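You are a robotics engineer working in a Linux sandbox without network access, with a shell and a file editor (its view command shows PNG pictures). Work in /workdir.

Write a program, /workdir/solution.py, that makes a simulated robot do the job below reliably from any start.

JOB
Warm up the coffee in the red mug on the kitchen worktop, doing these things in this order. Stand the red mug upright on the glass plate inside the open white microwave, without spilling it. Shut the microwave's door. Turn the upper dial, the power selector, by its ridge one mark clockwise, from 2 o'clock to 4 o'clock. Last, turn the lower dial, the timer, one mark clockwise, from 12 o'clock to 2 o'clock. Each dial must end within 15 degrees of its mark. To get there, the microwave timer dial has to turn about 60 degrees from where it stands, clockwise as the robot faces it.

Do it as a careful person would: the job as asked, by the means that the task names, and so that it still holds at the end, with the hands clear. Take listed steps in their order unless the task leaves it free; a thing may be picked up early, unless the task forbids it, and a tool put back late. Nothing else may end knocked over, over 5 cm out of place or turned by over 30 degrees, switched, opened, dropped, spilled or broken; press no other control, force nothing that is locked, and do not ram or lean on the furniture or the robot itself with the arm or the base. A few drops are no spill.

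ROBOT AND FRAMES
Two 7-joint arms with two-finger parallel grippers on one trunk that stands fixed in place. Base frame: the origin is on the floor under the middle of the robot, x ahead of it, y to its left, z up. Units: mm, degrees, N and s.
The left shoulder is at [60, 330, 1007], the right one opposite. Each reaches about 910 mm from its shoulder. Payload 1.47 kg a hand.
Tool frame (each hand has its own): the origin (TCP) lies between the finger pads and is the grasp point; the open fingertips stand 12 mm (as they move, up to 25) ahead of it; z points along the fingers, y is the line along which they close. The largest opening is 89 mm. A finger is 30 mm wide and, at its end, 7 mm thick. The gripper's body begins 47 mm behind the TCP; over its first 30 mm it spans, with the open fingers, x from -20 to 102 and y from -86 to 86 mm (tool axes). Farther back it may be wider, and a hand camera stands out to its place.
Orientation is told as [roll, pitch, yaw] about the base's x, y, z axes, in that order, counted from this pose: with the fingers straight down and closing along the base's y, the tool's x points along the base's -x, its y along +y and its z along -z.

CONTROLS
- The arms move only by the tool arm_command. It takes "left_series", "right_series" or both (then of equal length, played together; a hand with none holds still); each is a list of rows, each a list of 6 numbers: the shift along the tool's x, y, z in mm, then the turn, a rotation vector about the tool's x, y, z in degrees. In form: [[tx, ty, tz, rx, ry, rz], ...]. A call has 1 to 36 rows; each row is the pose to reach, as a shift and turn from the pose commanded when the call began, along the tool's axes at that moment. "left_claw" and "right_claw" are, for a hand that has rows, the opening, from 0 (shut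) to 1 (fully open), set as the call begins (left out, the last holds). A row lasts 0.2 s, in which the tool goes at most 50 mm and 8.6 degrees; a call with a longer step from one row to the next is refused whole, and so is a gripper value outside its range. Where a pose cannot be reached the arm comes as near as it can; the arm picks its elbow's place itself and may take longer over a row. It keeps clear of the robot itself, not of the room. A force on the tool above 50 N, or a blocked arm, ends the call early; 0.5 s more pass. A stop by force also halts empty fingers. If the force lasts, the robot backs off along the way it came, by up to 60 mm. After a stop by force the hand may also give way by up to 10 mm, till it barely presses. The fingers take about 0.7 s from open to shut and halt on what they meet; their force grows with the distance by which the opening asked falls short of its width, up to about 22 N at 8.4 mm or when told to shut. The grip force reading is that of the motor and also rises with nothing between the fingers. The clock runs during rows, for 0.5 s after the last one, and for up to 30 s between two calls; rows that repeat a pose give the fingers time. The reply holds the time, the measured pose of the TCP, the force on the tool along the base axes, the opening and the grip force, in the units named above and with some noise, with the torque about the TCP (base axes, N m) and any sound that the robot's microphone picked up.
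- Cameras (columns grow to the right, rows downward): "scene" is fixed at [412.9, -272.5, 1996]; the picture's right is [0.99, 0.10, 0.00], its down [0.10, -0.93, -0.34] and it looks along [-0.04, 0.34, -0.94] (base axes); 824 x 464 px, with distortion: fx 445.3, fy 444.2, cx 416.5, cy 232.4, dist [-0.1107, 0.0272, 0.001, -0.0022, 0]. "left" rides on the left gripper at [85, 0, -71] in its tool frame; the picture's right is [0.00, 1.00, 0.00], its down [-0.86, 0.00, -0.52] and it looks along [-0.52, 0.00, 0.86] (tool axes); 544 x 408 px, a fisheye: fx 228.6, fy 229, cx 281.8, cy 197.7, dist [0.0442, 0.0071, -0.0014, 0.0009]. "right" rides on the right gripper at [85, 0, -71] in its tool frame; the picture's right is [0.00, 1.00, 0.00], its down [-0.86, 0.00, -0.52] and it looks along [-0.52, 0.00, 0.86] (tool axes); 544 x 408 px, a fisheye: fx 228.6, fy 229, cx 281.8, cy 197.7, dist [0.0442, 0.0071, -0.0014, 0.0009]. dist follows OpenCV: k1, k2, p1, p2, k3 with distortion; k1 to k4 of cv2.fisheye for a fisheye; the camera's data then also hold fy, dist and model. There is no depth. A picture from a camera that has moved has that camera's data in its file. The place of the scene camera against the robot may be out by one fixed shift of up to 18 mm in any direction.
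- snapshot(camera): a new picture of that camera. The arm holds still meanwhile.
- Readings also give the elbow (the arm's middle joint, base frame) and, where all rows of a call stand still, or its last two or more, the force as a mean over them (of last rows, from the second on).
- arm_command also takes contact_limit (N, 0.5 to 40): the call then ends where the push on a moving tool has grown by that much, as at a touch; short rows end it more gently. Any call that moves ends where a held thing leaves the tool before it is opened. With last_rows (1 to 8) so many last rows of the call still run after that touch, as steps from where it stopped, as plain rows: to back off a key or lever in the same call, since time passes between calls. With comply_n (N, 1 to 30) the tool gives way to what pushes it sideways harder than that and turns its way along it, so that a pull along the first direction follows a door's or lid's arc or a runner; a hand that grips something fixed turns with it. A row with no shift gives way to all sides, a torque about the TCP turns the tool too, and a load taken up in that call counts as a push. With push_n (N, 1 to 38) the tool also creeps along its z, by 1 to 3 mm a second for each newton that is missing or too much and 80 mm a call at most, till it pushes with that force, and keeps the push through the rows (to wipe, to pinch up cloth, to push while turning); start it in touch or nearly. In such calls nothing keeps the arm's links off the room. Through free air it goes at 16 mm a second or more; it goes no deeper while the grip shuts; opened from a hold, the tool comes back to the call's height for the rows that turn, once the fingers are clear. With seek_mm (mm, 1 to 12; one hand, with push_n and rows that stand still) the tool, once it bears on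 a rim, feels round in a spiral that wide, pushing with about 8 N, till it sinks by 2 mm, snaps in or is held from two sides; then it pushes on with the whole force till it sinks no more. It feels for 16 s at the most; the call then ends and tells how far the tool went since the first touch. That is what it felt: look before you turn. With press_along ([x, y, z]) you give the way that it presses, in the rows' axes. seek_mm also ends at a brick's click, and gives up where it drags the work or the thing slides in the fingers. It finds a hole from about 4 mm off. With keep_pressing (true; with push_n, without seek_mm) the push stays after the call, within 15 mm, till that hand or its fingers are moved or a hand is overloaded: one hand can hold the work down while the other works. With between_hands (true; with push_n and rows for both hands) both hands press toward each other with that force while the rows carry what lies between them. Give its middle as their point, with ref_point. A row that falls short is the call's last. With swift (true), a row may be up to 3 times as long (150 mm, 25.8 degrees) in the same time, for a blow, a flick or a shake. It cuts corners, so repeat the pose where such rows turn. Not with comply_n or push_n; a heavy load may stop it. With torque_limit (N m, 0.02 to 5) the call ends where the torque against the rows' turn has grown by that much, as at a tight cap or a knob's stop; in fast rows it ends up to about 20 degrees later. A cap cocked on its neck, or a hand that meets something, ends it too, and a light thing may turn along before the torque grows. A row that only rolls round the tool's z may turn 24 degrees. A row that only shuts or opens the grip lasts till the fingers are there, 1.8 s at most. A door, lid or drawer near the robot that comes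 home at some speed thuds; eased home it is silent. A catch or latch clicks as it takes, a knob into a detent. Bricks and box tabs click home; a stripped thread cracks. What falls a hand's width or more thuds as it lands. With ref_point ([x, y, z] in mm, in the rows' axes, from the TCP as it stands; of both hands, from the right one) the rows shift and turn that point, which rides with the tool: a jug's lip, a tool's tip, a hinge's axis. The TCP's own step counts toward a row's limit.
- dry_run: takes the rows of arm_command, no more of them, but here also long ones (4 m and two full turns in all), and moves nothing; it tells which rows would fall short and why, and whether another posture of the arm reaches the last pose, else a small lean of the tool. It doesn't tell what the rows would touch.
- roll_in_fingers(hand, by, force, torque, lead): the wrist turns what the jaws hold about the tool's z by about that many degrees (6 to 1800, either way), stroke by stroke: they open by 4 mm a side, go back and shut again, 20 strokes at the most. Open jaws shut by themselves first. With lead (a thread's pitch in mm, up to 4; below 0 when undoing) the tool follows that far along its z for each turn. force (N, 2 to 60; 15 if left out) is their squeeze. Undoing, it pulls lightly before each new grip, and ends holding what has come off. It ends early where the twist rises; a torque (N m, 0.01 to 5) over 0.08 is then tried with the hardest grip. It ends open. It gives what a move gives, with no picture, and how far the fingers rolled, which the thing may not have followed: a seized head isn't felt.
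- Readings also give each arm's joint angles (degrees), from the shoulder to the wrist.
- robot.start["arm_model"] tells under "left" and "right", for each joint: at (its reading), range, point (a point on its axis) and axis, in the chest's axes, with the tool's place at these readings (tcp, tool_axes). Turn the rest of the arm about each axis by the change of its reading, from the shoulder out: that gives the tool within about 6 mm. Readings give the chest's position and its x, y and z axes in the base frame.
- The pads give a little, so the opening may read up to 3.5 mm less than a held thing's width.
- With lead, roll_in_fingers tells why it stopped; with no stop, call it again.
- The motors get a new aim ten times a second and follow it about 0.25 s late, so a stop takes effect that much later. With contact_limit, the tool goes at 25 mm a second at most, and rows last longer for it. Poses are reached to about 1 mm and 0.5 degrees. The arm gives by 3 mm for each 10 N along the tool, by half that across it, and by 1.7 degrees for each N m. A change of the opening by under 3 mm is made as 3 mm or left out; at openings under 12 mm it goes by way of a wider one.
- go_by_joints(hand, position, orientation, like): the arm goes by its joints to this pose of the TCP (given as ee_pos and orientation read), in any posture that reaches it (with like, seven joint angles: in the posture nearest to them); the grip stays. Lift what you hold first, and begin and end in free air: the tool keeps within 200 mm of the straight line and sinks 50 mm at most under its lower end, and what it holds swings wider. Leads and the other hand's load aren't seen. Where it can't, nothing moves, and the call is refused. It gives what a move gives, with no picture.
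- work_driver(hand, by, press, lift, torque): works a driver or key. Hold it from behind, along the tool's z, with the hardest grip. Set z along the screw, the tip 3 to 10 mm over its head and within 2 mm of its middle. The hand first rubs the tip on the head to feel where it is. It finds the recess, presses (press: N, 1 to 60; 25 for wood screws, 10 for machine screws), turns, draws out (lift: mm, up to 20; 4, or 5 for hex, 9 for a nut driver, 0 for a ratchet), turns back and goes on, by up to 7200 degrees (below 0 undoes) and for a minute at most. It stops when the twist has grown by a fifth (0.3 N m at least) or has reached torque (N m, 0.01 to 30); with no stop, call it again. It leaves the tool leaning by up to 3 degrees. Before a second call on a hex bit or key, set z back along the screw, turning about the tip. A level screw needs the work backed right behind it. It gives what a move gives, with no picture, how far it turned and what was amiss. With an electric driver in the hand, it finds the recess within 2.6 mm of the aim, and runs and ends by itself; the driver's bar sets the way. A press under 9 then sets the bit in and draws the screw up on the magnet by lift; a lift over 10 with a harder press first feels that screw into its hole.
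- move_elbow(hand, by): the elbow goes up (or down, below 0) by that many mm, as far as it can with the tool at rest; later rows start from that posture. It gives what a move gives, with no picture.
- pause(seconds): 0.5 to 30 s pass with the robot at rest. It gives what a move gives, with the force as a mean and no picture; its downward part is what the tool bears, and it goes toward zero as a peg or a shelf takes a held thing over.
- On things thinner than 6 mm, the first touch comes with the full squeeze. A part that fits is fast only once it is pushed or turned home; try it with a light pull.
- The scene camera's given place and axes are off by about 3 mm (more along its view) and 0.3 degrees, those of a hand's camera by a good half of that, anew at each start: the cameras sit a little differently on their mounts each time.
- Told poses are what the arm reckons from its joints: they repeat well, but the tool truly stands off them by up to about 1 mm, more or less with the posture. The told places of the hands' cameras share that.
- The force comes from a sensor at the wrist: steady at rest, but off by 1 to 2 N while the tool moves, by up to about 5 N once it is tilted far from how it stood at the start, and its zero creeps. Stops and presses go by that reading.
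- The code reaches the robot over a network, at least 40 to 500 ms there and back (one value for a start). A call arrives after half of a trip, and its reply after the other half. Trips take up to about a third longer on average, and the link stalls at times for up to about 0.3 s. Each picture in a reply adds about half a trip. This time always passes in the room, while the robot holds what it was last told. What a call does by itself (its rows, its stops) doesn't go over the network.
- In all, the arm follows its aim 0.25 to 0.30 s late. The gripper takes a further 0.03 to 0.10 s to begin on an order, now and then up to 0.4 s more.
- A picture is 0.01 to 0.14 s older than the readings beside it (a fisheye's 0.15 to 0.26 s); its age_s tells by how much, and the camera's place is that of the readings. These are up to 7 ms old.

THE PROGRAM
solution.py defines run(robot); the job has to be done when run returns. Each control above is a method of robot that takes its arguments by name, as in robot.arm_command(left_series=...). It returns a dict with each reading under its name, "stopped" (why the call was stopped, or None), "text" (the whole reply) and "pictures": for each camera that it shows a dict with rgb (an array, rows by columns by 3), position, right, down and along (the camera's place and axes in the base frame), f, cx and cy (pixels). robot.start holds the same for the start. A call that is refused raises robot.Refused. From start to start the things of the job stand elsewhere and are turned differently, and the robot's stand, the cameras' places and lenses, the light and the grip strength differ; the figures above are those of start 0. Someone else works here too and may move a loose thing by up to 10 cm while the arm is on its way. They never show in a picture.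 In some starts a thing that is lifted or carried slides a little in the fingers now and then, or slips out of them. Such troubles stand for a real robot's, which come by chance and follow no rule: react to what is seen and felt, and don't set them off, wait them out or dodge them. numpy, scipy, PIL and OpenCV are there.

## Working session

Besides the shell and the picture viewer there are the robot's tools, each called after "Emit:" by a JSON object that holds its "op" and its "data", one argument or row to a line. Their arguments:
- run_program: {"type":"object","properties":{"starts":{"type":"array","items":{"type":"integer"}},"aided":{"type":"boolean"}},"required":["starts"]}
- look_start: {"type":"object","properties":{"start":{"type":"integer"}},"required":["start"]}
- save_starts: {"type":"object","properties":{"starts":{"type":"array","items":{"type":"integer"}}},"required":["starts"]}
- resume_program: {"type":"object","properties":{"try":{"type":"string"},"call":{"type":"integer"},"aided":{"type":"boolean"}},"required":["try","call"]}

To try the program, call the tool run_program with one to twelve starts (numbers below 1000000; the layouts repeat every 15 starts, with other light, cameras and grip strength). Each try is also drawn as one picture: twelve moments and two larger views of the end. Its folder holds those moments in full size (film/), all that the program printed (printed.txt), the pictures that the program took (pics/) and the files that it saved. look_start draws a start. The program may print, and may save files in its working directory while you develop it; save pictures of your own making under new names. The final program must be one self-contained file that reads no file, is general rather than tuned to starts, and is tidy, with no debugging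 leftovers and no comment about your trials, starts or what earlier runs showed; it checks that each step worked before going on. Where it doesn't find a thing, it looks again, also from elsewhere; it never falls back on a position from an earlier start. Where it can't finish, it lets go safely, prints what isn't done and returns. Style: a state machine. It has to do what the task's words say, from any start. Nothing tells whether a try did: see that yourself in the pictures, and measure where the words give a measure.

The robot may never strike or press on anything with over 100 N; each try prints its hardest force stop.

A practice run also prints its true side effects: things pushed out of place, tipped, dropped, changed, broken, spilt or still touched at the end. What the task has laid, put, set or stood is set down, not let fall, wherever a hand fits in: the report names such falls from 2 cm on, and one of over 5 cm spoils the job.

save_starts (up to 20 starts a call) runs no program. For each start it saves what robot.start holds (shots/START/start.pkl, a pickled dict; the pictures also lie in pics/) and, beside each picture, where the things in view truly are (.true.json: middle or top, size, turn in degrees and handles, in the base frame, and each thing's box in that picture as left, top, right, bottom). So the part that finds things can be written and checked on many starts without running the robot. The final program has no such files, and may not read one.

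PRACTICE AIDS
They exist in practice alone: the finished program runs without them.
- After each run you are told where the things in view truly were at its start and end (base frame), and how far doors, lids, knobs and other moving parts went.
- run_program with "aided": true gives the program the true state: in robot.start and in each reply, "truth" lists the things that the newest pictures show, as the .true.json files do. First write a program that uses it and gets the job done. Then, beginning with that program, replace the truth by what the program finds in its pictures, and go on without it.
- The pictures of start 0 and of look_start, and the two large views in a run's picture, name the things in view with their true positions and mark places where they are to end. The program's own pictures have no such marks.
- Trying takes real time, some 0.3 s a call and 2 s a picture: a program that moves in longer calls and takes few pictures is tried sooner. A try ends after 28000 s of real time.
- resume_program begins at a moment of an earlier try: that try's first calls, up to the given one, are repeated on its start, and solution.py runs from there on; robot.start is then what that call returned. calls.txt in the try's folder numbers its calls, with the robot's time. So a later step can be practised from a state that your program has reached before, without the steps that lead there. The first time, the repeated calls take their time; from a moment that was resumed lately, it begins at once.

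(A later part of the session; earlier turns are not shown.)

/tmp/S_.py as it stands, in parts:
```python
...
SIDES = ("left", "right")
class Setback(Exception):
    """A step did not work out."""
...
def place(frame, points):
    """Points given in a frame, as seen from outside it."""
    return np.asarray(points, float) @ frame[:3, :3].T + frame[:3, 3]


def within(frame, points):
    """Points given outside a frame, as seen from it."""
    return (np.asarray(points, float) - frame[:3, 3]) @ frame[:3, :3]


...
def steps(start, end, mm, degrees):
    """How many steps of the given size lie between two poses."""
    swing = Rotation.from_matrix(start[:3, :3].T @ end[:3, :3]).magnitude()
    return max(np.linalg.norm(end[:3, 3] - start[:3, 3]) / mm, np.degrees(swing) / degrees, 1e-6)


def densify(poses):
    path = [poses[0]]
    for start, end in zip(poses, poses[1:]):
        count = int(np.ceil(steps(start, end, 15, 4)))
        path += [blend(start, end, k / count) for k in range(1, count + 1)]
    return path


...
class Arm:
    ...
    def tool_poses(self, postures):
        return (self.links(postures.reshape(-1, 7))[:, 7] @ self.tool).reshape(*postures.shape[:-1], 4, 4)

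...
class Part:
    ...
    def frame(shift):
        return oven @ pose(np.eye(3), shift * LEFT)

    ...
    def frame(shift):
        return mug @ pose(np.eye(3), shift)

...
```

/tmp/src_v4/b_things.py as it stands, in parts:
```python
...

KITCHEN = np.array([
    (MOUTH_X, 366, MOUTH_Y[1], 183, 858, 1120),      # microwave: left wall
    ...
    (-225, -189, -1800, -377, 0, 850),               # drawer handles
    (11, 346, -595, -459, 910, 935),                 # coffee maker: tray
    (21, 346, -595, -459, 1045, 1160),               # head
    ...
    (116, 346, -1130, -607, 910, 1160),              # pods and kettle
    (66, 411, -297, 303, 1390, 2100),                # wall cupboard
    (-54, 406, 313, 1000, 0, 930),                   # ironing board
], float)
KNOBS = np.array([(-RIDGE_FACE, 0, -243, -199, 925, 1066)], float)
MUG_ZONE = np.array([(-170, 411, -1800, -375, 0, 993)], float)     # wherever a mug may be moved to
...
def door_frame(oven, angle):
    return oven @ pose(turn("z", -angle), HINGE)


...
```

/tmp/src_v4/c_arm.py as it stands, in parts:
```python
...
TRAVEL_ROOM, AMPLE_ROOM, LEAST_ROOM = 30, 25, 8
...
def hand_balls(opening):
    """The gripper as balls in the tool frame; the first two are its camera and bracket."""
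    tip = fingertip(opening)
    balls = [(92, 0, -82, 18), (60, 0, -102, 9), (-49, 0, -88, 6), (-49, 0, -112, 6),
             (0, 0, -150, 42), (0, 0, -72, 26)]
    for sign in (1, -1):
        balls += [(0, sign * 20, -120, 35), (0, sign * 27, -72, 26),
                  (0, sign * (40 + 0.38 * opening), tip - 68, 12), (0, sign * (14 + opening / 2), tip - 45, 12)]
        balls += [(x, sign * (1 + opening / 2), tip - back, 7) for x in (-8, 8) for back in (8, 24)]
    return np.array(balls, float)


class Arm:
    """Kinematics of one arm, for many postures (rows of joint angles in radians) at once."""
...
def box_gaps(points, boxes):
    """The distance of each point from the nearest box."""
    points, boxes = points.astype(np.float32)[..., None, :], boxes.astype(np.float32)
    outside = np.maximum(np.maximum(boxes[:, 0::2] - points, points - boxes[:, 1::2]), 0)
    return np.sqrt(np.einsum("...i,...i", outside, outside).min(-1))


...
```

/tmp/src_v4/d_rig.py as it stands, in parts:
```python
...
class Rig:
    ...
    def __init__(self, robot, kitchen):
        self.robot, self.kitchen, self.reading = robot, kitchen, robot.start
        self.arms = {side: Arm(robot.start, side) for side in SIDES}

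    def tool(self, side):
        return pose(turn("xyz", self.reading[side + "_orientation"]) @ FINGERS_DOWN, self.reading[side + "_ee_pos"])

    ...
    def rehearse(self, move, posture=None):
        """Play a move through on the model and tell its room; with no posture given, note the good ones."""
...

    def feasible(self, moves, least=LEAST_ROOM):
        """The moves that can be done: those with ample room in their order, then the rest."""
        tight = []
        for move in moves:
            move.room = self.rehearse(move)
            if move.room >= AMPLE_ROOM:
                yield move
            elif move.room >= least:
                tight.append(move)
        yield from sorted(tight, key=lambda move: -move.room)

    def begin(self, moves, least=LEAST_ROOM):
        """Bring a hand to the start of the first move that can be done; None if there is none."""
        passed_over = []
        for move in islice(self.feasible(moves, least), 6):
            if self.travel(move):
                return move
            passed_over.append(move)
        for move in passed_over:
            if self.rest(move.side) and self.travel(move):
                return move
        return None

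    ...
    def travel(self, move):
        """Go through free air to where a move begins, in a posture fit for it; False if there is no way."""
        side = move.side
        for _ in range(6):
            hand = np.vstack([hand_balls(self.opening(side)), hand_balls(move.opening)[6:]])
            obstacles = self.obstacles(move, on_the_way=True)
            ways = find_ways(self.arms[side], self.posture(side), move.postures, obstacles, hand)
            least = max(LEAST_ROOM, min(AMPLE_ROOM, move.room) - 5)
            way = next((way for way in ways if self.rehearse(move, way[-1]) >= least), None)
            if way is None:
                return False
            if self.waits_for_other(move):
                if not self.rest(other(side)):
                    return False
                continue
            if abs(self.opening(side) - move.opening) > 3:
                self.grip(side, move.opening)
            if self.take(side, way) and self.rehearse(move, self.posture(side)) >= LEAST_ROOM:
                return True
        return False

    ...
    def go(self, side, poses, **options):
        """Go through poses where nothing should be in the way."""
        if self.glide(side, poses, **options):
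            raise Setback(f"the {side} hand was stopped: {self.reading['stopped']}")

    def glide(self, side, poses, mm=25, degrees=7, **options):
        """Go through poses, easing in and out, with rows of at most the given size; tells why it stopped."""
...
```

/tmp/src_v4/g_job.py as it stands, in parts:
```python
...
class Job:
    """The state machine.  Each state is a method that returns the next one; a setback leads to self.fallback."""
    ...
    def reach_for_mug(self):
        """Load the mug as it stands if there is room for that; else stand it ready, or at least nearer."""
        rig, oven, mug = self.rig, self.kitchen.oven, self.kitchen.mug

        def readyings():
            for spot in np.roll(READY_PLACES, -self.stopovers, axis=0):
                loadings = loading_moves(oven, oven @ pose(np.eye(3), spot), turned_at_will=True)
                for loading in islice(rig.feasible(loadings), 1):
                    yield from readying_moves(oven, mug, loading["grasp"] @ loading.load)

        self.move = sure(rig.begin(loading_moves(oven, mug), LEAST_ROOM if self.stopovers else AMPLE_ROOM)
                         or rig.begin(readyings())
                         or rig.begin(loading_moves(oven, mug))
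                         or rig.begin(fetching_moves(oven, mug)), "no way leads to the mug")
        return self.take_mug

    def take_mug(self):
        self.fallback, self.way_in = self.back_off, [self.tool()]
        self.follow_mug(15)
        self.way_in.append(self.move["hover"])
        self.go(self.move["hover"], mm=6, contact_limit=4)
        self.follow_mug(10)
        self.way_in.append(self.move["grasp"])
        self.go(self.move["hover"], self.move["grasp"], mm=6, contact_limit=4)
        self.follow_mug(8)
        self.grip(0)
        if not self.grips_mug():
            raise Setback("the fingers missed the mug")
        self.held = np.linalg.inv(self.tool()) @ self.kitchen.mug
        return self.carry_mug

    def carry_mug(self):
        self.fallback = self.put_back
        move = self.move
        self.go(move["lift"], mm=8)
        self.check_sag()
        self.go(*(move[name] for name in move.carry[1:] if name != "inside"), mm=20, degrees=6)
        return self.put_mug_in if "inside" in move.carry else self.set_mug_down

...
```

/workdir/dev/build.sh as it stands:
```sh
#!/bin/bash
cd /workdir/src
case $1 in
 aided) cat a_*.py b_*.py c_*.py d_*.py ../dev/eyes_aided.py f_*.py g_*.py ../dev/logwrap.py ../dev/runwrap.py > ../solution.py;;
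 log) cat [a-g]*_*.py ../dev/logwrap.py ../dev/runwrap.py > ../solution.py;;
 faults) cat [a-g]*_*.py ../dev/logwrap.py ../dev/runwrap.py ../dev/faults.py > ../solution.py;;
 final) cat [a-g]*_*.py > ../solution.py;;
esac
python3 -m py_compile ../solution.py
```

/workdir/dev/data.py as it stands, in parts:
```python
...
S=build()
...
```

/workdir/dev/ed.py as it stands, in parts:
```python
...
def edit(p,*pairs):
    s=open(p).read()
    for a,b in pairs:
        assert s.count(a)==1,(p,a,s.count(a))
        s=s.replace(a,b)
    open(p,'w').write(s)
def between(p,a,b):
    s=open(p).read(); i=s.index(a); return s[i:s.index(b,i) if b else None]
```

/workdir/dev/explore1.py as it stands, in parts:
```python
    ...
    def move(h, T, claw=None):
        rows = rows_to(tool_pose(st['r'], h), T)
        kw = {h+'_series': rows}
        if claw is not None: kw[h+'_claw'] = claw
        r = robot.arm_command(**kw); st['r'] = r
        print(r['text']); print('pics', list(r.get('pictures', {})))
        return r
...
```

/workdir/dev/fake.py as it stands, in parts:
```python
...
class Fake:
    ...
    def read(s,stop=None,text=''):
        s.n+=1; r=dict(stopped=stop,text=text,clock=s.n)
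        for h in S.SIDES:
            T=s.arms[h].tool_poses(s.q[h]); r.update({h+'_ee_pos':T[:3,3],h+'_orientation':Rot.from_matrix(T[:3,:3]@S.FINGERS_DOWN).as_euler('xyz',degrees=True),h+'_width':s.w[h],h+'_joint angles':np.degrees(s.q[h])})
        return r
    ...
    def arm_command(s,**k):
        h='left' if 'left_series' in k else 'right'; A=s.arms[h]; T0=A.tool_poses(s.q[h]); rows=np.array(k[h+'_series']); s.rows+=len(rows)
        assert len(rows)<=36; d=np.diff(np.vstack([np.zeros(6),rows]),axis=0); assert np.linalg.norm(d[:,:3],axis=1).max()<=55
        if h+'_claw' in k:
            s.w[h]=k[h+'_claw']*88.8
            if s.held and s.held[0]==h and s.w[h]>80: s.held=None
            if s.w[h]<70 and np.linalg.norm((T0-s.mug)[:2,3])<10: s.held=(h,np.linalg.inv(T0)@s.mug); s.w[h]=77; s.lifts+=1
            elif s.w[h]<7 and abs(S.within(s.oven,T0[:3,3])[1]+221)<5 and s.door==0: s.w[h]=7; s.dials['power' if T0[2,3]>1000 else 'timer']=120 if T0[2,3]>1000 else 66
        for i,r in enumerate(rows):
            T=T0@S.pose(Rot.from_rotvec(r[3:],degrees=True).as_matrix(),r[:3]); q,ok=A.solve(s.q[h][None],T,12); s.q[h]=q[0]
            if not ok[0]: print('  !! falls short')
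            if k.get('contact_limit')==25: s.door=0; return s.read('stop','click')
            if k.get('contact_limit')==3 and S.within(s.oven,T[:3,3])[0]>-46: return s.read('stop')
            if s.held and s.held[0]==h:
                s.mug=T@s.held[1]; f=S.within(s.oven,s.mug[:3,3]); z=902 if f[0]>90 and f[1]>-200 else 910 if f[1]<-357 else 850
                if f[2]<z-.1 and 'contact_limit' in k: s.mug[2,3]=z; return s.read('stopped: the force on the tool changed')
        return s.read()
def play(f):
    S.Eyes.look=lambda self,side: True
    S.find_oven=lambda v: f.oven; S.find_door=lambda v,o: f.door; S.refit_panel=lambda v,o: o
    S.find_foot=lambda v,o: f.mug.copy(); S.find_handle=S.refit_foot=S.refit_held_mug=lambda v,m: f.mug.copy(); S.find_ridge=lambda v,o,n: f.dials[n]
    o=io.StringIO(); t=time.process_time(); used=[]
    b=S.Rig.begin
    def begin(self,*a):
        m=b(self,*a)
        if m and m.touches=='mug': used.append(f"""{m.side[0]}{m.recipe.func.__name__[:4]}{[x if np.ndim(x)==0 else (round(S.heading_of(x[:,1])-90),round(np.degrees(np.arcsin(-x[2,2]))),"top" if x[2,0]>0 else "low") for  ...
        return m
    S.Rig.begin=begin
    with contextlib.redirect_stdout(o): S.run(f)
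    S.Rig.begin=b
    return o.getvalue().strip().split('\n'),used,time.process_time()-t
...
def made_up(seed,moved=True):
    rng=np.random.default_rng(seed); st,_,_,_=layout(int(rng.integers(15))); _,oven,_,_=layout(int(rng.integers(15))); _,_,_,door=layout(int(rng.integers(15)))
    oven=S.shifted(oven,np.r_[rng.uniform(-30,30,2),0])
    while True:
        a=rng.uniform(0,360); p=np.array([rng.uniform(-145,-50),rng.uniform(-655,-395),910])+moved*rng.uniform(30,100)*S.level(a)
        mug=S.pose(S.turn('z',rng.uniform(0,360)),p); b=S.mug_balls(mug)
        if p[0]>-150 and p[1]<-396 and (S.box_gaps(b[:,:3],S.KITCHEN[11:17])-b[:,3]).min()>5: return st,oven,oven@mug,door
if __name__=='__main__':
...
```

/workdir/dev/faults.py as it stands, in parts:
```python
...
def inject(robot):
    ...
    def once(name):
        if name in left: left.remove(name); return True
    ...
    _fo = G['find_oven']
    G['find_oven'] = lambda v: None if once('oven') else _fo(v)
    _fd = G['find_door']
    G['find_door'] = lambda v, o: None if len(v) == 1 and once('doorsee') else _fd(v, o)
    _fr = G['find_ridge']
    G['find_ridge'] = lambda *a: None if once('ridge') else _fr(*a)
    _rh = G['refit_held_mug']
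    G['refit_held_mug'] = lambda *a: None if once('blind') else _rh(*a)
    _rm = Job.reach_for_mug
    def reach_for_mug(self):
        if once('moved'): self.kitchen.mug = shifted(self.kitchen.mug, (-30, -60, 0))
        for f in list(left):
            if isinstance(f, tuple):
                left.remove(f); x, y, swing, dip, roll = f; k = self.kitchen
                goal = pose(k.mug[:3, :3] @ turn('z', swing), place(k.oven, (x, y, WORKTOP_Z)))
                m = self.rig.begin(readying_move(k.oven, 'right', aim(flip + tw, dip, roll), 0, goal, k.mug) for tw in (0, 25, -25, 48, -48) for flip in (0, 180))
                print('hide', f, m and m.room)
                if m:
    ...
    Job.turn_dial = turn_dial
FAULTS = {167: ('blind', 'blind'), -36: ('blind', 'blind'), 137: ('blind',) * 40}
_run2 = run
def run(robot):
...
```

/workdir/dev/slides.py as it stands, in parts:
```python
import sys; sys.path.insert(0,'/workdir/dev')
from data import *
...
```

```bash
cd /workdir/dev; cat > /tmp/e3.py <<'EOF'
import sys; sys.path.insert(0,'/workdir/dev')
from ed import *
edit('b_things.py',
(between('b_things.py','    (11, 346, -595, -459, 910, 935),','    (66, 411, -297'),''),
('KITCHEN = np.array([','FITTINGS = np.array(['),
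('KNOBS = np.array','''CLUTTER = np.array([
    (11, 346, -595, -459, 910, 935),                 # coffee maker: tray
    (11, 346, -595, -459, 1045, 1165),               # head
    (136, 346, -595, -459, 910, 1165),               # column
    (18, 104, -772, -655, 910, 1005),                # blue mug
    (-62, 46, -917, -795, 910, 1005),                # cream mug
    (116, 346, -1130, -607, 910, 1160),              # pods and kettle
], float)
KITCHEN = np.vstack([FITTINGS, CLUTTER])
KNOBS = np.array'''))
edit('c_arm.py',
('''    """The gripper as balls in the tool frame; the first two are its camera and bracket."""
''','''    """The gripper with its camera as balls in the tool frame."""
'''),
('''    balls = [(92, 0, -82, 18), (60, 0, -102, 9), (-49, 0, -88, 6), (-49, 0, -112, 6),
''','''    balls = [(92, -8, -82, 18), (92, 8, -82, 18), (60, 0, -102, 9), (-49, 0, -88, 6), (-49, 0, -112, 6),
'''))
edit('d_rig.py',
('hand_balls(move.opening)[6:]]','hand_balls(move.opening)]'),
('''        self.arms = {side: Arm(robot.start, side) for side in SIDES}
''','''        self.arms = {side: Arm(robot.start, side) for side in SIDES}
        self.stops = []              # tool poses at which a hand met something unforeseen
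'''),
('''    def feasible(self, moves, least=LEAST_ROOM):
''','''    def hand_room(self, move):
        """The hand's least gap from the things on the worktop.  A way that led to a stop counts as tight."""
        hand, path = hand_balls(move.opening), densify(list(move.poses.values()))
        centres = within(self.kitchen.oven, [place(step, hand[:, :3]) for step in path])
        room = (box_gaps(centres, CLUTTER) - hand[:, 3]).min()
        stopped = any(steps(step, stop, 12, 12) < 1 for stop in self.stops for step in path)
        return min(room, LEAST_ROOM) if stopped else room

    def feasible(self, moves, least=LEAST_ROOM):
'''),
('''            move.room = self.rehearse(move)
''','''            move.room = self.hand_room(move)
            if move.room >= least:
                move.room = min(move.room, self.rehearse(move))
'''),
('''        if self.glide(side, poses, **options):
            raise''','''        if self.glide(side, poses, **options):
            self.stops.append(self.tool(side))
            raise'''))
EOF
python3 /tmp/e3.py; sed -i 's/S.KITCHEN\[11:17\]/S.CLUTTER/' fake.py
python3 - <<'EOF'
p='/workdir/dev/fake.py'; s=open(p).read()
s=s.replace("        return m\n","""        if m and GAPS and m.touches=='mug':
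            hand=S.hand_balls(m.opening); c=np.array([S.place(t,hand[:,:3]) for t in S.densify(list(m.poses.values()))]); w=S.within(f.oven,c)
            g={n:(S.box_gaps(w,x[None])-hand[:,3]).min() for n,x in zip('lw rw roof floor back plate panel fridge fh top dh cup iron tray head col blue cream pods knobs'.split(),np.vstack([S.KITCHEN,S.KNOBS]))}
            g['door']=(S.box_gaps(S.within(S.door_frame(f.oven,90),c),S.DOOR)-hand[:,3]).min()
            used.append(' '.join(f'{n}{v:.0f}' for n,v in g.items() if v<22))
        return m
""").replace("def play(f):","import os; GAPS=os.environ.get('GAPS')\ndef play(f):")
open(p,'w').write(s)
EOF
export OMP_NUM_THREADS=1 OPENBLAS_NUM_THREADS=1 GAPS=1; (timeout 560 python3 -W ignore fake.py real 0 8 > /tmp/fz_a.txt 2>&1 &  timeout 560 python3 -W ignore fake.py real 8 15 > /tmp/fz_b.txt 2>&1; wait); cat /tmp/fz_a.txt /tmp/fz_b.txt | sed "s/, 90, 'low'//; s/['\"]//g" | awk '{$2="";$3="";print}' | cut -c1-200
```

```text
Traceback   call last):
File   73, in <module>
st,o,m,d=made_up(n,sys.argv[1]==moved)   else layout(n); out,used,t=play(f:=Fake(st,o,m,d))
~~~~^^^^^^^^^^^^^^^^^^^  
File   50, in play
with  
~~~~~^^^  
File   1344, in run
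Job(robot).run()  
~~~~~~~~~~~~~~^^  
File   1038, in run
state  
File   1190, in reach_for_mug
or  
~~~~~~~~~^^^^^^^^^^^^^  
File   42, in begin
if   m.touches==mug: used.append(f{m.side[0]}{m.recipe.func.__name__[:4]}{[x if np.ndim(x)==0 else (round(S.heading_of(x[:,1])-90),round(np.degrees(np.arcsin(-x[2,2]))),top if x[2,0]>0 else low) for x
~~~~~^^^^^^^^^^^^^^^^^^^^^^^^^^^^^^^^  
ValueError:   float NaN to integer
Traceback   call last):
File   73, in <module>
st,o,m,d=made_up(n,sys.argv[1]==moved)   else layout(n); out,used,t=play(f:=Fake(st,o,m,d))
~~~~^^^^^^^^^^^^^^^^^^^  
File   50, in play
with  
~~~~~^^^  
File   1344, in run
Job(robot).run()  
~~~~~~~~~~~~~~^^  
File   1038, in run
state  
File   1190, in reach_for_mug
or  
~~~~~~~~~^^^^^^^^^^^^^  
File   42, in begin
if   m.touches==mug: used.append(f{m.side[0]}{m.recipe.func.__name__[:4]}{[x if np.ndim(x)==0 else (round(S.heading_of(x[:,1])-90),round(np.degrees(np.arcsin(-x[2,2]))),top if x[2,0]>0 else low) for x
~~~~~^^^^^^^^^^^^^^^^^^^^^^^^^^^^^^^^  
ValueError:   float NaN to integer
```

```bash
cd /workdir/dev; sed -i 's/np.arcsin(-x\[2,2\])/np.arcsin(min(1,-x[2,2]))/' fake.py
export OMP_NUM_THREADS=1 OPENBLAS_NUM_THREADS=1 GAPS=1; (timeout 560 python3 -W ignore fake.py real 0 8 > /tmp/fz_a.txt 2>&1 &  timeout 560 python3 -W ignore fake.py real 8 15 > /tmp/fz_b.txt 2>&1; wait); cat /tmp/fz_a.txt /tmp/fz_b.txt | sed "s/, 90, 'low'//; s/['\"]//g; s/ rows.*//" | awk '{$2="";$3="";print}' | cut -c1-200 | tail -16
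```

```text
0   [ -49. -454.] 167 [rread[(-150), 0]r17, head17, lload[10, 10, 165]r43, roof2 floor21 plate6] ok cpu 22
1   [ -93. -502.] 137 [rread[(-180), 0]r43, , rload[-48, -8, 165]r31, roof2 floor21 plate6 top7] ok cpu 18
2   [-112. -660.] 153 [rread[(-150), 0]r48, , lload[10, 10, 165]r43, roof2 floor21 plate6] ok cpu 39
3   [-144. -554.] -31 [lload[-30, 10, 165]r55, roof2 floor21 plate6] ok cpu 30
4   [ -91. -517.] 159 [rread[(-180), 0]r27, , lload[10, 10, 165]r42, roof2 floor21 plate6] ok cpu 15
5   [-104. -543.] -62 [lload[-30, 10, 165]r46, roof2 floor21 plate6 top6] ok cpu 12
6   [-135. -621.] 72 [rread[(0), 0]r54, , lload[-30, 10, 165]r55, roof2 floor21 plate6 top13] ok cpu 36
7   [-119. -594.] 88 [rread[(30), 0]r50, , lload[10, 10, 165]r43, roof2 floor21 plate6] ok cpu 51
8   [-147. -592.] 85 [rread[(30), 0]r50, , lload[10, 10, 165]r43, roof2 floor21 plate6] ok cpu 51
9   [ -79. -594.] -146 [rread[(-180), 0]r44, , rload[-68, -8, 165]r35, roof2 floor21 plate6 top19] ok cpu 17
10   [-148. -595.] -36 [lload[-50, 10, 165]r44, roof2 floor21 plate6 top19] ok cpu 14
11   [-136. -424.] 50 [lload[10, 10, 165]r54, roof2 floor21 plate6] [!! falls short, The coffee is warming up.] cpu 13
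12   [ -82. -496.] -92 [rread[(-30), 0]r19, head19, lload[10, 10, 165]r55, roof2 floor21 plate6] ok cpu 61
13   [-126. -477.] 29 [lload[10, 10, 165]r44, roof2 floor21 plate6] ok cpu 17
14   [ -80. -398.] 169 [rread[(-180), 0]r25, , rload[-28, -8, 165]r43, roof2 floor21 plate6 top14] ok cpu 43
```

```bash
cd /workdir/dev; python3 - <<'EOF'
p='/workdir/dev/fake.py'; s=open(p).read()
s=s.replace("print('  !! falls short')","print('  !! falls short',h,[f.function for f in __import__('inspect').stack()[2:8]],S.within(s.oven,T[:3,3]).round(),np.degrees(q[0]).round(),(A.tool_poses(q[0])-T)[:3,3].round(1))")
open(p,'w').write(s)
EOF
export OMP_NUM_THREADS=1 OPENBLAS_NUM_THREADS=1; python3 -W ignore fake.py real 11 | cut -c1-900
```

```text
11 [754. 227.] [-136. -424.] 50 ['lload[10, 10, 165]r54'] ["!! falls short left ['go', 'go', 'check_door', 'run', 'run', 'play'] [-121.  -39. 1100.] [ 87. -14. -70. 117. -11.  29. 175.] [ 0.  0. -0.]", 'The coffee is warming up.'] cpu 13 rows 694
```

```bash
cd /workdir/dev; cat > /tmp/e4.py <<'EOF'
import sys; sys.path.insert(0,'/workdir/dev')
from ed import *
edit('d_rig.py',
('self.stops = []              # tool poses at which a hand met something unforeseen','self.mishaps = []            # tool poses at which something went wrong'),
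('A way that led to a stop counts as tight.','A way that led to a mishap counts as tight.'),
('''        stopped = any(steps(step, stop, 12, 12) < 1 for stop in self.stops for step in path)
        return min(room, LEAST_ROOM) if stopped else room
''','''        failed = any(steps(step, mishap, 12, 12) < 1 for mishap in self.mishaps for step in path)
        return min(room, LEAST_ROOM) if failed else room
'''),
('self.stops.append(self.tool(side))','self.mishaps.append(self.tool(side))'))
edit('g_job.py',
('''        self.fallback, self.way_in = self.back_off, [self.tool()]
''','''        self.fallback, self.way_in = self.try_otherwise, [self.tool()]
'''),
('''    def carry_mug(self):
''','''    def try_otherwise(self):
        """Back off, to come at the mug another way."""
        self.rig.mishaps.append(self.tool())
        return self.back_off

    def carry_mug(self):
'''))
EOF
python3 /tmp/e4.py; sed -i 's/ take_mug / take_mug try_otherwise /' runwrap.py
python3 - <<'EOF'
p='/workdir/dev/faults.py'; s=open(p).read()
s=s.replace("    _rm = Job.reach_for_mug\n","""    _fm = Job.follow_mug
    def follow_mug(self, leeway):
        if leeway == 10 and once('top_unseen' if 'over' in self.move.poses else 'side_unseen'): raise Setback('fake unseen')
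        return _fm(self, leeway)
    Job.follow_mug = follow_mug
    _rm = Job.reach_for_mug
""")
s=s[:s.index('FAULTS = ')]+"""FAULTS = {167: ('top_unseen', 'side_unseen'), -92: ('top_unseen', 'side_unseen', 'sag_entry')}
"""+s[s.index('_run2 = run'):]
open(p,'w').write(s)
EOF
./build.sh faults
```

```text
(no output)
```

Emit:
{"op": "run_program", "data": {
  "starts": [1014,60,72],
  "aided": true
}}

```text
start 1014: the program ran to its end; ended at 284 s after 112 calls; force stops 0; side effects: none; picture: runs/019_start1014/film.png
truly, at the start (base frame, mm): mug middle [459.0, -628.0, 957.0], turned -146.0 degrees; microwave plate top [733.0, -23.0, 902.0], turned -90.0 degrees; microwave door middle [382.0, 144.0, 991.0], turned to 90.0 degrees (shut 0.0, open 100.0); microwave power dial middle [540.0, -244.0, 1044.0], turned to 60.0 degrees (shut 0.0, open 180.0); microwave timer dial middle [540.0, -244.0, 947.0], turned to 0.0 degrees (shut 0.0, open 300.0); tea towel middle [692.0, -70.0, 1123.0], its own corners [[806.0, 97.0, 1121.0], [801.0, 95.0, 1123.0], [802.0, 88.0, 1124.0], [802.0, 83.0, 1126.0]], 27% lying open; pod lid middle [639.0, -550.0, 1148.0], turned to -0.0 degrees (shut 0.0, open 85.0); microwave turntable middle [733.0, -23.0, 898.0], turned to 0.0 degrees (shut 0.0, open 90.0)
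truly, at the end (base frame, mm): mug middle [730.0, -20.0, 949.0], turned -166.0 degrees; microwave door middle [568.0, -14.0, 991.0], turned to -0.0 degrees (shut 0.0, open 100.0); microwave power dial middle [540.0, -244.0, 1044.0], turned to 119.8 degrees (shut 0.0, open 180.0); microwave timer dial middle [540.0, -244.0, 947.0], turned to 59.6 degrees (shut 0.0, open 300.0); pod lid middle [639.0, -550.0, 1148.0], turned to -0.0 degrees (shut 0.0, open 85.0)
truly, parts that move: microwave door turns from 0 (shut) to 100 (open) degrees: 90 at the start, -0 to 90 on the way, -0 at the end; microwave power dial turns from 0 (shut) to 180 (open) degrees: 60 at the start, 59 to 119.8 on the way, 119.8 at the end; microwave timer dial turns from 0 (shut) to 300 (open) degrees: 0 at the start, 0 to 66 on the way, 59.6 at the end; pod lid turns from 0 (shut) to 85 (open) degrees: -0 at the start, -0 to -0 on the way, -0 at the end; microwave turntable turns from 0 (shut) to 90 (open) degrees: 0 at the start, 0 to 550.8 on the way, 550.8 at the end; coffee maker power button slides from 0 (shut) to 3 (open) mm: -0 at the start, -0 to -0 on the way, -0 at the end; brew button slides from 0 (shut) to 3 (open) mm: -0 at the start, -0 to -0 on the way, -0 at the end; top drawer slides from 0 (shut) to 455 (open) mm: 0 at the start, 0 to 0 on the way, 0 at the end
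faults ()
The coffee is warming up.
cpu 19 sag [-0.4, -1.3, -1.2]

start 60: the program ran to its end; ended at 492 s after 155 calls; force stops 0; side effects: none; picture: runs/019_start60/film.png
truly, at the start (base frame, mm): mug middle [586.0, -223.0, 957.0], turned 167.0 degrees; microwave plate top [834.0, 227.0, 902.0], turned -90.0 degrees; microwave door middle [482.0, 394.0, 991.0], turned to 90.0 degrees (shut 0.0, open 100.0); microwave power dial middle [640.0, 6.0, 1044.0], turned to 60.0 degrees (shut 0.0, open 180.0); microwave timer dial middle [640.0, 6.0, 947.0], turned to 0.0 degrees (shut 0.0, open 300.0)
truly, at the end (base frame, mm): microwave door middle [668.0, 236.0, 991.0], turned to -0.0 degrees (shut 0.0, open 100.0); microwave power dial middle [640.0, 6.0, 1044.0], turned to 119.9 degrees (shut 0.0, open 180.0); microwave timer dial middle [640.0, 6.0, 947.0], turned to 59.5 degrees (shut 0.0, open 300.0)
truly, parts that move: microwave door turns from 0 (shut) to 100 (open) degrees: 90 at the start, -0 to 90 on the way, -0 at the end; microwave power dial turns from 0 (shut) to 180 (open) degrees: 60 at the start, 59.3 to 119.9 on the way, 119.9 at the end; microwave timer dial turns from 0 (shut) to 300 (open) degrees: 0 at the start, 0 to 66.1 on the way, 59.5 at the end; pod lid turns from 0 (shut) to 85 (open) degrees: -0 at the start, -0 to -0 on the way, -0 at the end; coffee maker power button slides from 0 (shut) to 3 (open) mm: -0 at the start, -0 to -0 on the way, -0 at the end; brew button slides from 0 (shut) to 3 (open) mm: -0 at the start, -0 to -0 on the way, -0 at the end; top drawer slides from 0 (shut) to 455 (open) mm: 0 at the start, 0 to 0 on the way, 0 at the end; second drawer slides from 0 (shut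) to 455 (open) mm: 0 at the start, 0 to 0 on the way, 0 at the end
faults ('top_unseen', 'side_unseen')
Setback: fake unseen
Setback: fake unseen
The coffee is warming up.
cpu 74 sag [-0.3, -2.9, -2.3]

start 72: the program ran to its end; ended at 488 s after 168 calls; force stops 0; side effects: none; picture: runs/019_start72/film.png
truly, at the start (base frame, mm): mug middle [671.0, -288.0, 957.0], turned -92.0 degrees; microwave plate top [934.0, 227.0, 902.0], turned -90.0 degrees; microwave door middle [582.0, 394.0, 991.0], turned to 90.0 degrees (shut 0.0, open 100.0); microwave power dial middle [740.0, 6.0, 1044.0], turned to 60.0 degrees (shut 0.0, open 180.0); microwave timer dial middle [740.0, 6.0, 947.0], turned to 0.0 degrees (shut 0.0, open 300.0)
truly, at the end (base frame, mm): mug middle [926.0, 220.0, 949.0], turned 172.0 degrees; microwave door middle [768.0, 236.0, 991.0], turned to -0.0 degrees (shut 0.0, open 100.0); microwave power dial middle [740.0, 6.0, 1044.0], turned to 120.0 degrees (shut 0.0, open 180.0); microwave timer dial middle [740.0, 6.0, 947.0], turned to 60.0 degrees (shut 0.0, open 300.0)
truly, parts that move: microwave door turns from 0 (shut) to 100 (open) degrees: 90 at the start, -0 to 90 on the way, -0 at the end; microwave power dial turns from 0 (shut) to 180 (open) degrees: 60 at the start, 59.8 to 120 on the way, 120 at the end; microwave timer dial turns from 0 (shut) to 300 (open) degrees: 0 at the start, 0 to 66 on the way, 60 at the end; pod lid turns from 0 (shut) to 85 (open) degrees: -0 at the start, -0 to -0 on the way, -0 at the end; coffee maker power button slides from 0 (shut) to 3 (open) mm: -0 at the start, -0 to -0 on the way, -0 at the end; top drawer slides from 0 (shut) to 455 (open) mm: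 0 at the start, 0 to 0 on the way, 0 at the end; second drawer slides from 0 (shut) to 455 (open) mm: 0 at the start, 0 to 0 on the way, 0 at the end; microwave turntable turns from 0 (shut) to 90 (open) degrees: 0 at the start, 0 to 618.1 on the way, 618.1 at the end
faults ('top_unseen', 'side_unseen', 'sag_entry')
Setback: fake unseen
Setback: fake unseen
Setback: fake sag
The coffee is warming up.
cpu 117 sag [-0.5, -1.4, -1.3, -1.0, -1.0]
```

```bash
cd /workdir/runs; for r in 019_start1014 019_start60 019_start72; do echo -n "$r: "; grep -E "_move" $r/notes.txt | grep -v dial | sed 's/.*-> //' | tr '\n' ';'; grep refit_held $r/notes.txt | tail -1; done; cd ../dev; export OMP_NUM_THREADS=1 OPENBLAS_NUM_THREADS=1; unset GAPS; nohup sh -c "python3 -W ignore fake.py moved 0 60" > /tmp/fz_c.txt 2>&1 &
sleep 1; cd /workdir; cp -r src /tmp/src_v5; dev/build.sh final; awk 'length>120{print FILENAME": "FNR}' solution.py; md5sum solution.py
```

```text
019_start1014: right room 45 readying_move ['right', 0] 2.5s;right room 32 loading_move ['right', -48, -8, 165] 3.0s;61   refit_held_mug -> [717.2, -24.0, 902.7]/-9.1
019_start60: right room 22 readying_move ['right', 0] 17.5s;right room 20 readying_move ['right', 0] 17.3s;left room 43 loading_move ['left', 10, 10, 165] 4.2s;left room 42 loading_move ['left', -10, 10, 165] 6.3s;103   refit_held_mug -> [821.5, 228.1, 905.5]/28.2
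019_start72: right room 21 readying_move ['right', 0] 29.0s;right room 20 readying_move ['right', 0] 21.6s;left room 55 loading_move ['left', 10, 10, 165] 14.4s;left room 32 loading_move ['left', -10, 10, 165] 3.1s;left room 55 loading_move ['left', 10, 10, 165] 1.0s;124   refit_held_mug -> [919.6, 228.0, 902.9]/29.9
dbe1e39fb730bb0011858daa3aec7b9b  solution.py
```

Emit:
{"op": "run_program", "data": {
  "starts": [2010,2011,2012,2013,2014,2015,2016,2019]
}}

```text
start 2010: the program ran to its end; ended at 316 s after 113 calls; force stops 0; side effects: none; picture: runs/020_start2010/film.png
truly, at the start (base frame, mm): mug middle [586.0, -223.0, 957.0], turned 167.0 degrees; microwave plate top [834.0, 227.0, 902.0], turned -90.0 degrees; microwave door middle [482.0, 394.0, 991.0], turned to 90.0 degrees (shut 0.0, open 100.0); microwave power dial middle [640.0, 6.0, 1044.0], turned to 60.0 degrees (shut 0.0, open 180.0); microwave timer dial middle [640.0, 6.0, 947.0], turned to 0.0 degrees (shut 0.0, open 300.0); pod lid middle [739.0, -300.0, 1148.0], turned to -0.0 degrees (shut 0.0, open 85.0)
truly, at the end (base frame, mm): mug middle [835.0, 222.0, 949.0], turned -127.0 degrees; microwave door middle [668.0, 236.0, 991.0], turned to -0.0 degrees (shut 0.0, open 100.0); microwave power dial middle [640.0, 6.0, 1044.0], turned to 120.0 degrees (shut 0.0, open 180.0); microwave timer dial middle [640.0, 6.0, 947.0], turned to 59.1 degrees (shut 0.0, open 300.0)
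truly, parts that move: microwave door turns from 0 (shut) to 100 (open) degrees: 90 at the start, -0 to 90 on the way, -0 at the end; microwave power dial turns from 0 (shut) to 180 (open) degrees: 60 at the start, 60 to 120 on the way, 120 at the end; microwave timer dial turns from 0 (shut) to 300 (open) degrees: 0 at the start, 0 to 65.7 on the way, 59.1 at the end; pod lid turns from 0 (shut) to 85 (open) degrees: -0 at the start, -0 to -0 on the way, -0 at the end; top drawer slides from 0 (shut) to 455 (open) mm: 0 at the start, 0 to 0 on the way, 0 at the end; second drawer slides from 0 (shut) to 455 (open) mm: 0 at the start, 0 to 0 on the way, 0 at the end; microwave turntable turns from 0 (shut) to 90 (open) degrees: 0 at the start, 0 to 387.4 on the way, 387.4 at the end; coffee maker power button slides from 0 (shut) to 3 (open) mm: -0 at the start, -0 to -0 on the way, -0 at the end
The coffee is warming up.

start 2011: the program ran to its end; ended at 296 s after 112 calls; force stops 0; side effects: none; picture: runs/020_start2011/film.png
truly, at the start (base frame, mm): mug middle [447.0, -512.0, 957.0], turned 137.0 degrees; microwave plate top [733.0, -23.0, 902.0], turned -90.0 degrees; microwave door middle [382.0, 144.0, 991.0], turned to 90.0 degrees (shut 0.0, open 100.0); microwave power dial middle [540.0, -244.0, 1044.0], turned to 60.0 degrees (shut 0.0, open 180.0); microwave timer dial middle [540.0, -244.0, 947.0], turned to 0.0 degrees (shut 0.0, open 300.0); tea towel middle [692.0, -70.0, 1123.0], its own corners [[806.0, 97.0, 1121.0], [801.0, 95.0, 1123.0], [802.0, 88.0, 1124.0], [802.0, 83.0, 1126.0]], 27% lying open
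truly, at the end (base frame, mm): mug middle [728.0, -21.0, 949.0], turned 111.0 degrees; microwave door middle [568.0, -14.0, 991.0], turned to -0.0 degrees (shut 0.0, open 100.0); microwave power dial middle [540.0, -244.0, 1044.0], turned to 120.2 degrees (shut 0.0, open 180.0); microwave timer dial middle [540.0, -244.0, 947.0], turned to 60.2 degrees (shut 0.0, open 300.0); pod lid middle [639.0, -550.0, 1148.0], turned to -0.0 degrees (shut 0.0, open 85.0)
truly, parts that move: microwave door turns from 0 (shut) to 100 (open) degrees: 90 at the start, -0 to 90 on the way, -0 at the end; microwave power dial turns from 0 (shut) to 180 (open) degrees: 60 at the start, 58.9 to 120.2 on the way, 120.2 at the end; microwave timer dial turns from 0 (shut) to 300 (open) degrees: 0 at the start, 0 to 65.9 on the way, 60.2 at the end; pod lid turns from 0 (shut) to 85 (open) degrees: -0 at the start, -0 to -0 on the way, -0 at the end; brew button slides from 0 (shut) to 3 (open) mm: -0 at the start, -0 to -0 on the way, -0 at the end; coffee maker power button slides from 0 (shut) to 3 (open) mm: -0 at the start, -0 to -0 on the way, -0 at the end; top drawer slides from 0 (shut) to 455 (open) mm: 0 at the start, 0 to 0 on the way, 0 at the end; second drawer slides from 0 (shut) to 455 (open) mm: 0 at the start, 0 to 0 on the way, 0 at the end
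The coffee is warming up.

start 2012: the program ran to its end; ended at 370 s after 118 calls; force stops 0; side effects: none; picture: runs/020_start2012/film.png
truly, at the start (base frame, mm): mug middle [525.0, -424.0, 957.0], turned 153.0 degrees; microwave plate top [834.0, 227.0, 902.0], turned -90.0 degrees; microwave door middle [482.0, 394.0, 991.0], turned to 90.0 degrees (shut 0.0, open 100.0); microwave power dial middle [640.0, 6.0, 1044.0], turned to 60.0 degrees (shut 0.0, open 180.0); microwave timer dial middle [640.0, 6.0, 947.0], turned to 0.0 degrees (shut 0.0, open 300.0)
truly, at the end (base frame, mm): mug middle [838.0, 226.0, 949.0], turned -43.0 degrees; microwave door middle [668.0, 236.0, 991.0], turned to -0.0 degrees (shut 0.0, open 100.0); microwave power dial middle [640.0, 6.0, 1044.0], turned to 120.3 degrees (shut 0.0, open 180.0); microwave timer dial middle [640.0, 6.0, 947.0], turned to 58.4 degrees (shut 0.0, open 300.0)
truly, parts that move: microwave door turns from 0 (shut) to 100 (open) degrees: 90 at the start, -0 to 90 on the way, -0 at the end; microwave power dial turns from 0 (shut) to 180 (open) degrees: 60 at the start, 59.9 to 120.3 on the way, 120.3 at the end; microwave timer dial turns from 0 (shut) to 300 (open) degrees: 0 at the start, 0 to 65.8 on the way, 58.4 at the end; pod lid turns from 0 (shut) to 85 (open) degrees: -0 at the start, -0 to -0 on the way, -0 at the end; brew button slides from 0 (shut) to 3 (open) mm: -0 at the start, -0 to -0 on the way, -0 at the end; kettle lid turns from 0 (shut) to 82 (open) degrees: -0 at the start, -0 to -0 on the way, -0 at the end; kettle switch turns from 0 (shut) to 14 (open) degrees: 0 at the start, 0 to 0 on the way, 0 at the end; top drawer slides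 from 0 (shut) to 455 (open) mm: 0 at the start, 0 to 0 on the way, 0 at the end
The coffee is warming up.

start 2013: the program ran to its end; ended at 252 s after 86 calls; force stops 0; side effects: none; picture: runs/020_start2013/film.png
truly, at the start (base frame, mm): mug middle [626.0, -337.0, 957.0], turned -31.0 degrees; microwave plate top [934.0, 227.0, 902.0], turned -90.0 degrees; microwave door middle [582.0, 394.0, 991.0], turned to 90.0 degrees (shut 0.0, open 100.0); microwave power dial middle [740.0, 6.0, 1044.0], turned to 60.0 degrees (shut 0.0, open 180.0); microwave timer dial middle [740.0, 6.0, 947.0], turned to 0.0 degrees (shut 0.0, open 300.0)
truly, at the end (base frame, mm): mug middle [932.0, 220.0, 949.0], turned -156.0 degrees; microwave door middle [768.0, 236.0, 991.0], turned to -0.0 degrees (shut 0.0, open 100.0); microwave power dial middle [740.0, 6.0, 1044.0], turned to 120.2 degrees (shut 0.0, open 180.0); microwave timer dial middle [740.0, 6.0, 947.0], turned to 59.9 degrees (shut 0.0, open 300.0)
truly, parts that move: microwave door turns from 0 (shut) to 100 (open) degrees: 90 at the start, -0 to 90 on the way, -0 at the end; microwave power dial turns from 0 (shut) to 180 (open) degrees: 60 at the start, 59.4 to 120.2 on the way, 120.2 at the end; microwave timer dial turns from 0 (shut) to 300 (open) degrees: 0 at the start, 0 to 66.1 on the way, 59.9 at the end; pod lid turns from 0 (shut) to 85 (open) degrees: -0 at the start, -0 to -0 on the way, -0 at the end; brew button slides from 0 (shut) to 3 (open) mm: -0 at the start, -0 to -0 on the way, -0 at the end; microwave turntable turns from 0 (shut) to 90 (open) degrees: 0 at the start, 0 to 531.2 on the way, 531.2 at the end; top drawer slides from 0 (shut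) to 455 (open) mm: 0 at the start, 0 to 0 on the way, 0 at the end; second drawer slides from 0 (shut) to 455 (open) mm: 0 at the start, 0 to 0 on the way, 0 at the end
The coffee is warming up.

start 2014: the program ran to its end; ended at 279 s after 108 calls; force stops 0; side effects: none; picture: runs/020_start2014/film.png
truly, at the start (base frame, mm): mug middle [595.0, -233.0, 957.0], turned 159.0 degrees; microwave plate top [884.0, 277.0, 902.0], turned -90.0 degrees; microwave door middle [532.0, 444.0, 991.0], turned to 90.0 degrees (shut 0.0, open 100.0); microwave power dial middle [690.0, 56.0, 1044.0], turned to 60.0 degrees (shut 0.0, open 180.0); microwave timer dial middle [690.0, 56.0, 947.0], turned to 0.0 degrees (shut 0.0, open 300.0); pod lid middle [789.0, -250.0, 1148.0], turned to -0.0 degrees (shut 0.0, open 85.0)
truly, at the end (base frame, mm): mug middle [879.0, 275.0, 949.0], turned 164.0 degrees; microwave door middle [718.0, 286.0, 991.0], turned to -0.0 degrees (shut 0.0, open 100.0); microwave power dial middle [690.0, 56.0, 1044.0], turned to 119.6 degrees (shut 0.0, open 180.0); microwave timer dial middle [690.0, 56.0, 947.0], turned to 59.5 degrees (shut 0.0, open 300.0)
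truly, parts that move: microwave door turns from 0 (shut) to 100 (open) degrees: 90 at the start, -0 to 90 on the way, -0 at the end; microwave power dial turns from 0 (shut) to 180 (open) degrees: 60 at the start, 60 to 119.6 on the way, 119.6 at the end; microwave timer dial turns from 0 (shut) to 300 (open) degrees: 0 at the start, 0 to 65.7 on the way, 59.5 at the end; pod lid turns from 0 (shut) to 85 (open) degrees: -0 at the start, -0 to -0 on the way, -0 at the end; coffee maker power button slides from 0 (shut) to 3 (open) mm: -0 at the start, -0 to -0 on the way, -0 at the end; brew button slides from 0 (shut) to 3 (open) mm: -0 at the start, -0 to -0 on the way, -0 at the end; top drawer slides from 0 (shut) to 455 (open) mm: 0 at the start, 0 to 0 on the way, 0 at the end; second drawer slides from 0 (shut) to 455 (open) mm: 0 at the start, 0 to 0 on the way, 0 at the end
The coffee is warming up.

start 2015: the program ran to its end; ended at 205 s after 80 calls; force stops 0; side effects: none; picture: runs/020_start2015/film.png
truly, at the start (base frame, mm): mug middle [459.0, -333.0, 957.0], turned -62.0 degrees; microwave plate top [734.0, 227.0, 902.0], turned -90.0 degrees; microwave door middle [382.0, 394.0, 991.0], turned to 90.0 degrees (shut 0.0, open 100.0); microwave power dial middle [540.0, 6.0, 1044.0], turned to 60.0 degrees (shut 0.0, open 180.0); microwave timer dial middle [540.0, 6.0, 947.0], turned to 0.0 degrees (shut 0.0, open 300.0); tea towel middle [692.0, 180.0, 1123.0], its own corners [[806.0, 347.0, 1121.0], [801.0, 345.0, 1123.0], [802.0, 338.0, 1124.0], [802.0, 333.0, 1126.0]], 27% lying open; pod lid middle [639.0, -300.0, 1148.0], turned to -0.0 degrees (shut 0.0, open 85.0)
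truly, at the end (base frame, mm): mug middle [727.0, 231.0, 949.0], turned -170.0 degrees; microwave door middle [568.0, 236.0, 991.0], turned to -0.0 degrees (shut 0.0, open 100.0); microwave power dial middle [540.0, 6.0, 1044.0], turned to 120.0 degrees (shut 0.0, open 180.0); microwave timer dial middle [540.0, 6.0, 947.0], turned to 59.4 degrees (shut 0.0, open 300.0); mug middle [546.0, -620.0, 957.0], turned -60.0 degrees
truly, parts that move: microwave door turns from 0 (shut) to 100 (open) degrees: 90 at the start, -0 to 90 on the way, -0 at the end; microwave power dial turns from 0 (shut) to 180 (open) degrees: 60 at the start, 58.8 to 120 on the way, 120 at the end; microwave timer dial turns from 0 (shut) to 300 (open) degrees: 0 at the start, 0 to 65.9 on the way, 59.4 at the end; pod lid turns from 0 (shut) to 85 (open) degrees: -0 at the start, -0 to -0 on the way, -0 at the end; coffee maker power button slides from 0 (shut) to 3 (open) mm: -0 at the start, -0 to -0 on the way, -0 at the end; brew button slides from 0 (shut) to 3 (open) mm: -0 at the start, -0 to -0 on the way, -0 at the end; top drawer slides from 0 (shut) to 455 (open) mm: 0 at the start, 0 to 0 on the way, 0 at the end; second drawer slides from 0 (shut) to 455 (open) mm: 0 at the start, 0 to 0 on the way, 0 at the end
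The coffee is warming up.

start 2016: the program ran to its end; ended at 299 s after 108 calls; force stops 0; side effects: none; picture: runs/020_start2016/film.png
truly, at the start (base frame, mm): mug middle [625.0, -376.0, 957.0], turned 72.0 degrees; microwave plate top [933.0, 228.0, 902.0], turned -90.0 degrees; microwave door middle [582.0, 394.0, 991.0], turned to 90.0 degrees (shut 0.0, open 100.0); microwave power dial middle [740.0, 7.0, 1044.0], turned to 60.0 degrees (shut 0.0, open 180.0); microwave timer dial middle [740.0, 7.0, 947.0], turned to 0.0 degrees (shut 0.0, open 300.0)
truly, at the end (base frame, mm): mug middle [929.0, 224.0, 949.0], turned -177.0 degrees; microwave door middle [768.0, 236.0, 991.0], turned to -0.0 degrees (shut 0.0, open 100.0); microwave power dial middle [740.0, 7.0, 1044.0], turned to 119.6 degrees (shut 0.0, open 180.0); microwave timer dial middle [740.0, 7.0, 947.0], turned to 59.4 degrees (shut 0.0, open 300.0)
truly, parts that move: microwave door turns from 0 (shut) to 100 (open) degrees: 90 at the start, -0 to 90 on the way, -0 at the end; microwave power dial turns from 0 (shut) to 180 (open) degrees: 60 at the start, 60 to 119.6 on the way, 119.6 at the end; microwave timer dial turns from 0 (shut) to 300 (open) degrees: 0 at the start, 0 to 65.8 on the way, 59.4 at the end; pod lid turns from 0 (shut) to 85 (open) degrees: -0 at the start, -0 to -0 on the way, -0 at the end; brew button slides from 0 (shut) to 3 (open) mm: -0 at the start, -0 to -0 on the way, -0 at the end; top drawer slides from 0 (shut) to 455 (open) mm: 0 at the start, 0 to 0 on the way, 0 at the end; second drawer slides from 0 (shut) to 455 (open) mm: 0 at the start, 0 to 0 on the way, 0 at the end; microwave turntable turns from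 0 (shut) to 90 (open) degrees: 0 at the start, 0 to 361 on the way, 361 at the end
The coffee is warming up.

start 2019: the program ran to its end; ended at 283 s after 110 calls; force stops 0; side effects: none; picture: runs/020_start2019/film.png
truly, at the start (base frame, mm): mug middle [459.0, -628.0, 957.0], turned -146.0 degrees; microwave plate top [733.0, -23.0, 902.0], turned -90.0 degrees; microwave door middle [382.0, 144.0, 991.0], turned to 90.0 degrees (shut 0.0, open 100.0); microwave power dial middle [540.0, -244.0, 1044.0], turned to 60.0 degrees (shut 0.0, open 180.0); microwave timer dial middle [540.0, -244.0, 947.0], turned to 0.0 degrees (shut 0.0, open 300.0); tea towel middle [692.0, -70.0, 1123.0], its own corners [[806.0, 97.0, 1121.0], [801.0, 95.0, 1123.0], [802.0, 88.0, 1124.0], [802.0, 83.0, 1126.0]], 27% lying open; tumbler middle [766.0, -53.0, 1484.0], turned -103.0 degrees
truly, at the end (base frame, mm): mug middle [735.0, -19.0, 949.0], turned 122.0 degrees; microwave door middle [568.0, -14.0, 991.0], turned to -0.0 degrees (shut 0.0, open 100.0); microwave power dial middle [540.0, -244.0, 1044.0], turned to 119.9 degrees (shut 0.0, open 180.0); microwave timer dial middle [540.0, -244.0, 947.0], turned to 59.7 degrees (shut 0.0, open 300.0); pod lid middle [639.0, -550.0, 1148.0], turned to -0.0 degrees (shut 0.0, open 85.0)
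truly, parts that move: microwave door turns from 0 (shut) to 100 (open) degrees: 90 at the start, -0 to 90 on the way, -0 at the end; microwave power dial turns from 0 (shut) to 180 (open) degrees: 60 at the start, 60 to 119.9 on the way, 119.9 at the end; microwave timer dial turns from 0 (shut) to 300 (open) degrees: 0 at the start, 0 to 65.6 on the way, 59.7 at the end; pod lid turns from 0 (shut) to 85 (open) degrees: -0 at the start, -0 to -0 on the way, -0 at the end; coffee maker power button slides from 0 (shut) to 3 (open) mm: -0 at the start, -0 to -0 on the way, -0 at the end; brew button slides from 0 (shut) to 3 (open) mm: -0 at the start, -0 to -0 on the way, -0 at the end; top drawer slides from 0 (shut) to 455 (open) mm: 0 at the start, 0 to 0 on the way, 0 at the end; second drawer slides from 0 (shut) to 455 (open) mm: 0 at the start, 0 to 0 on the way, 0 at the end
The coffee is warming up.
```

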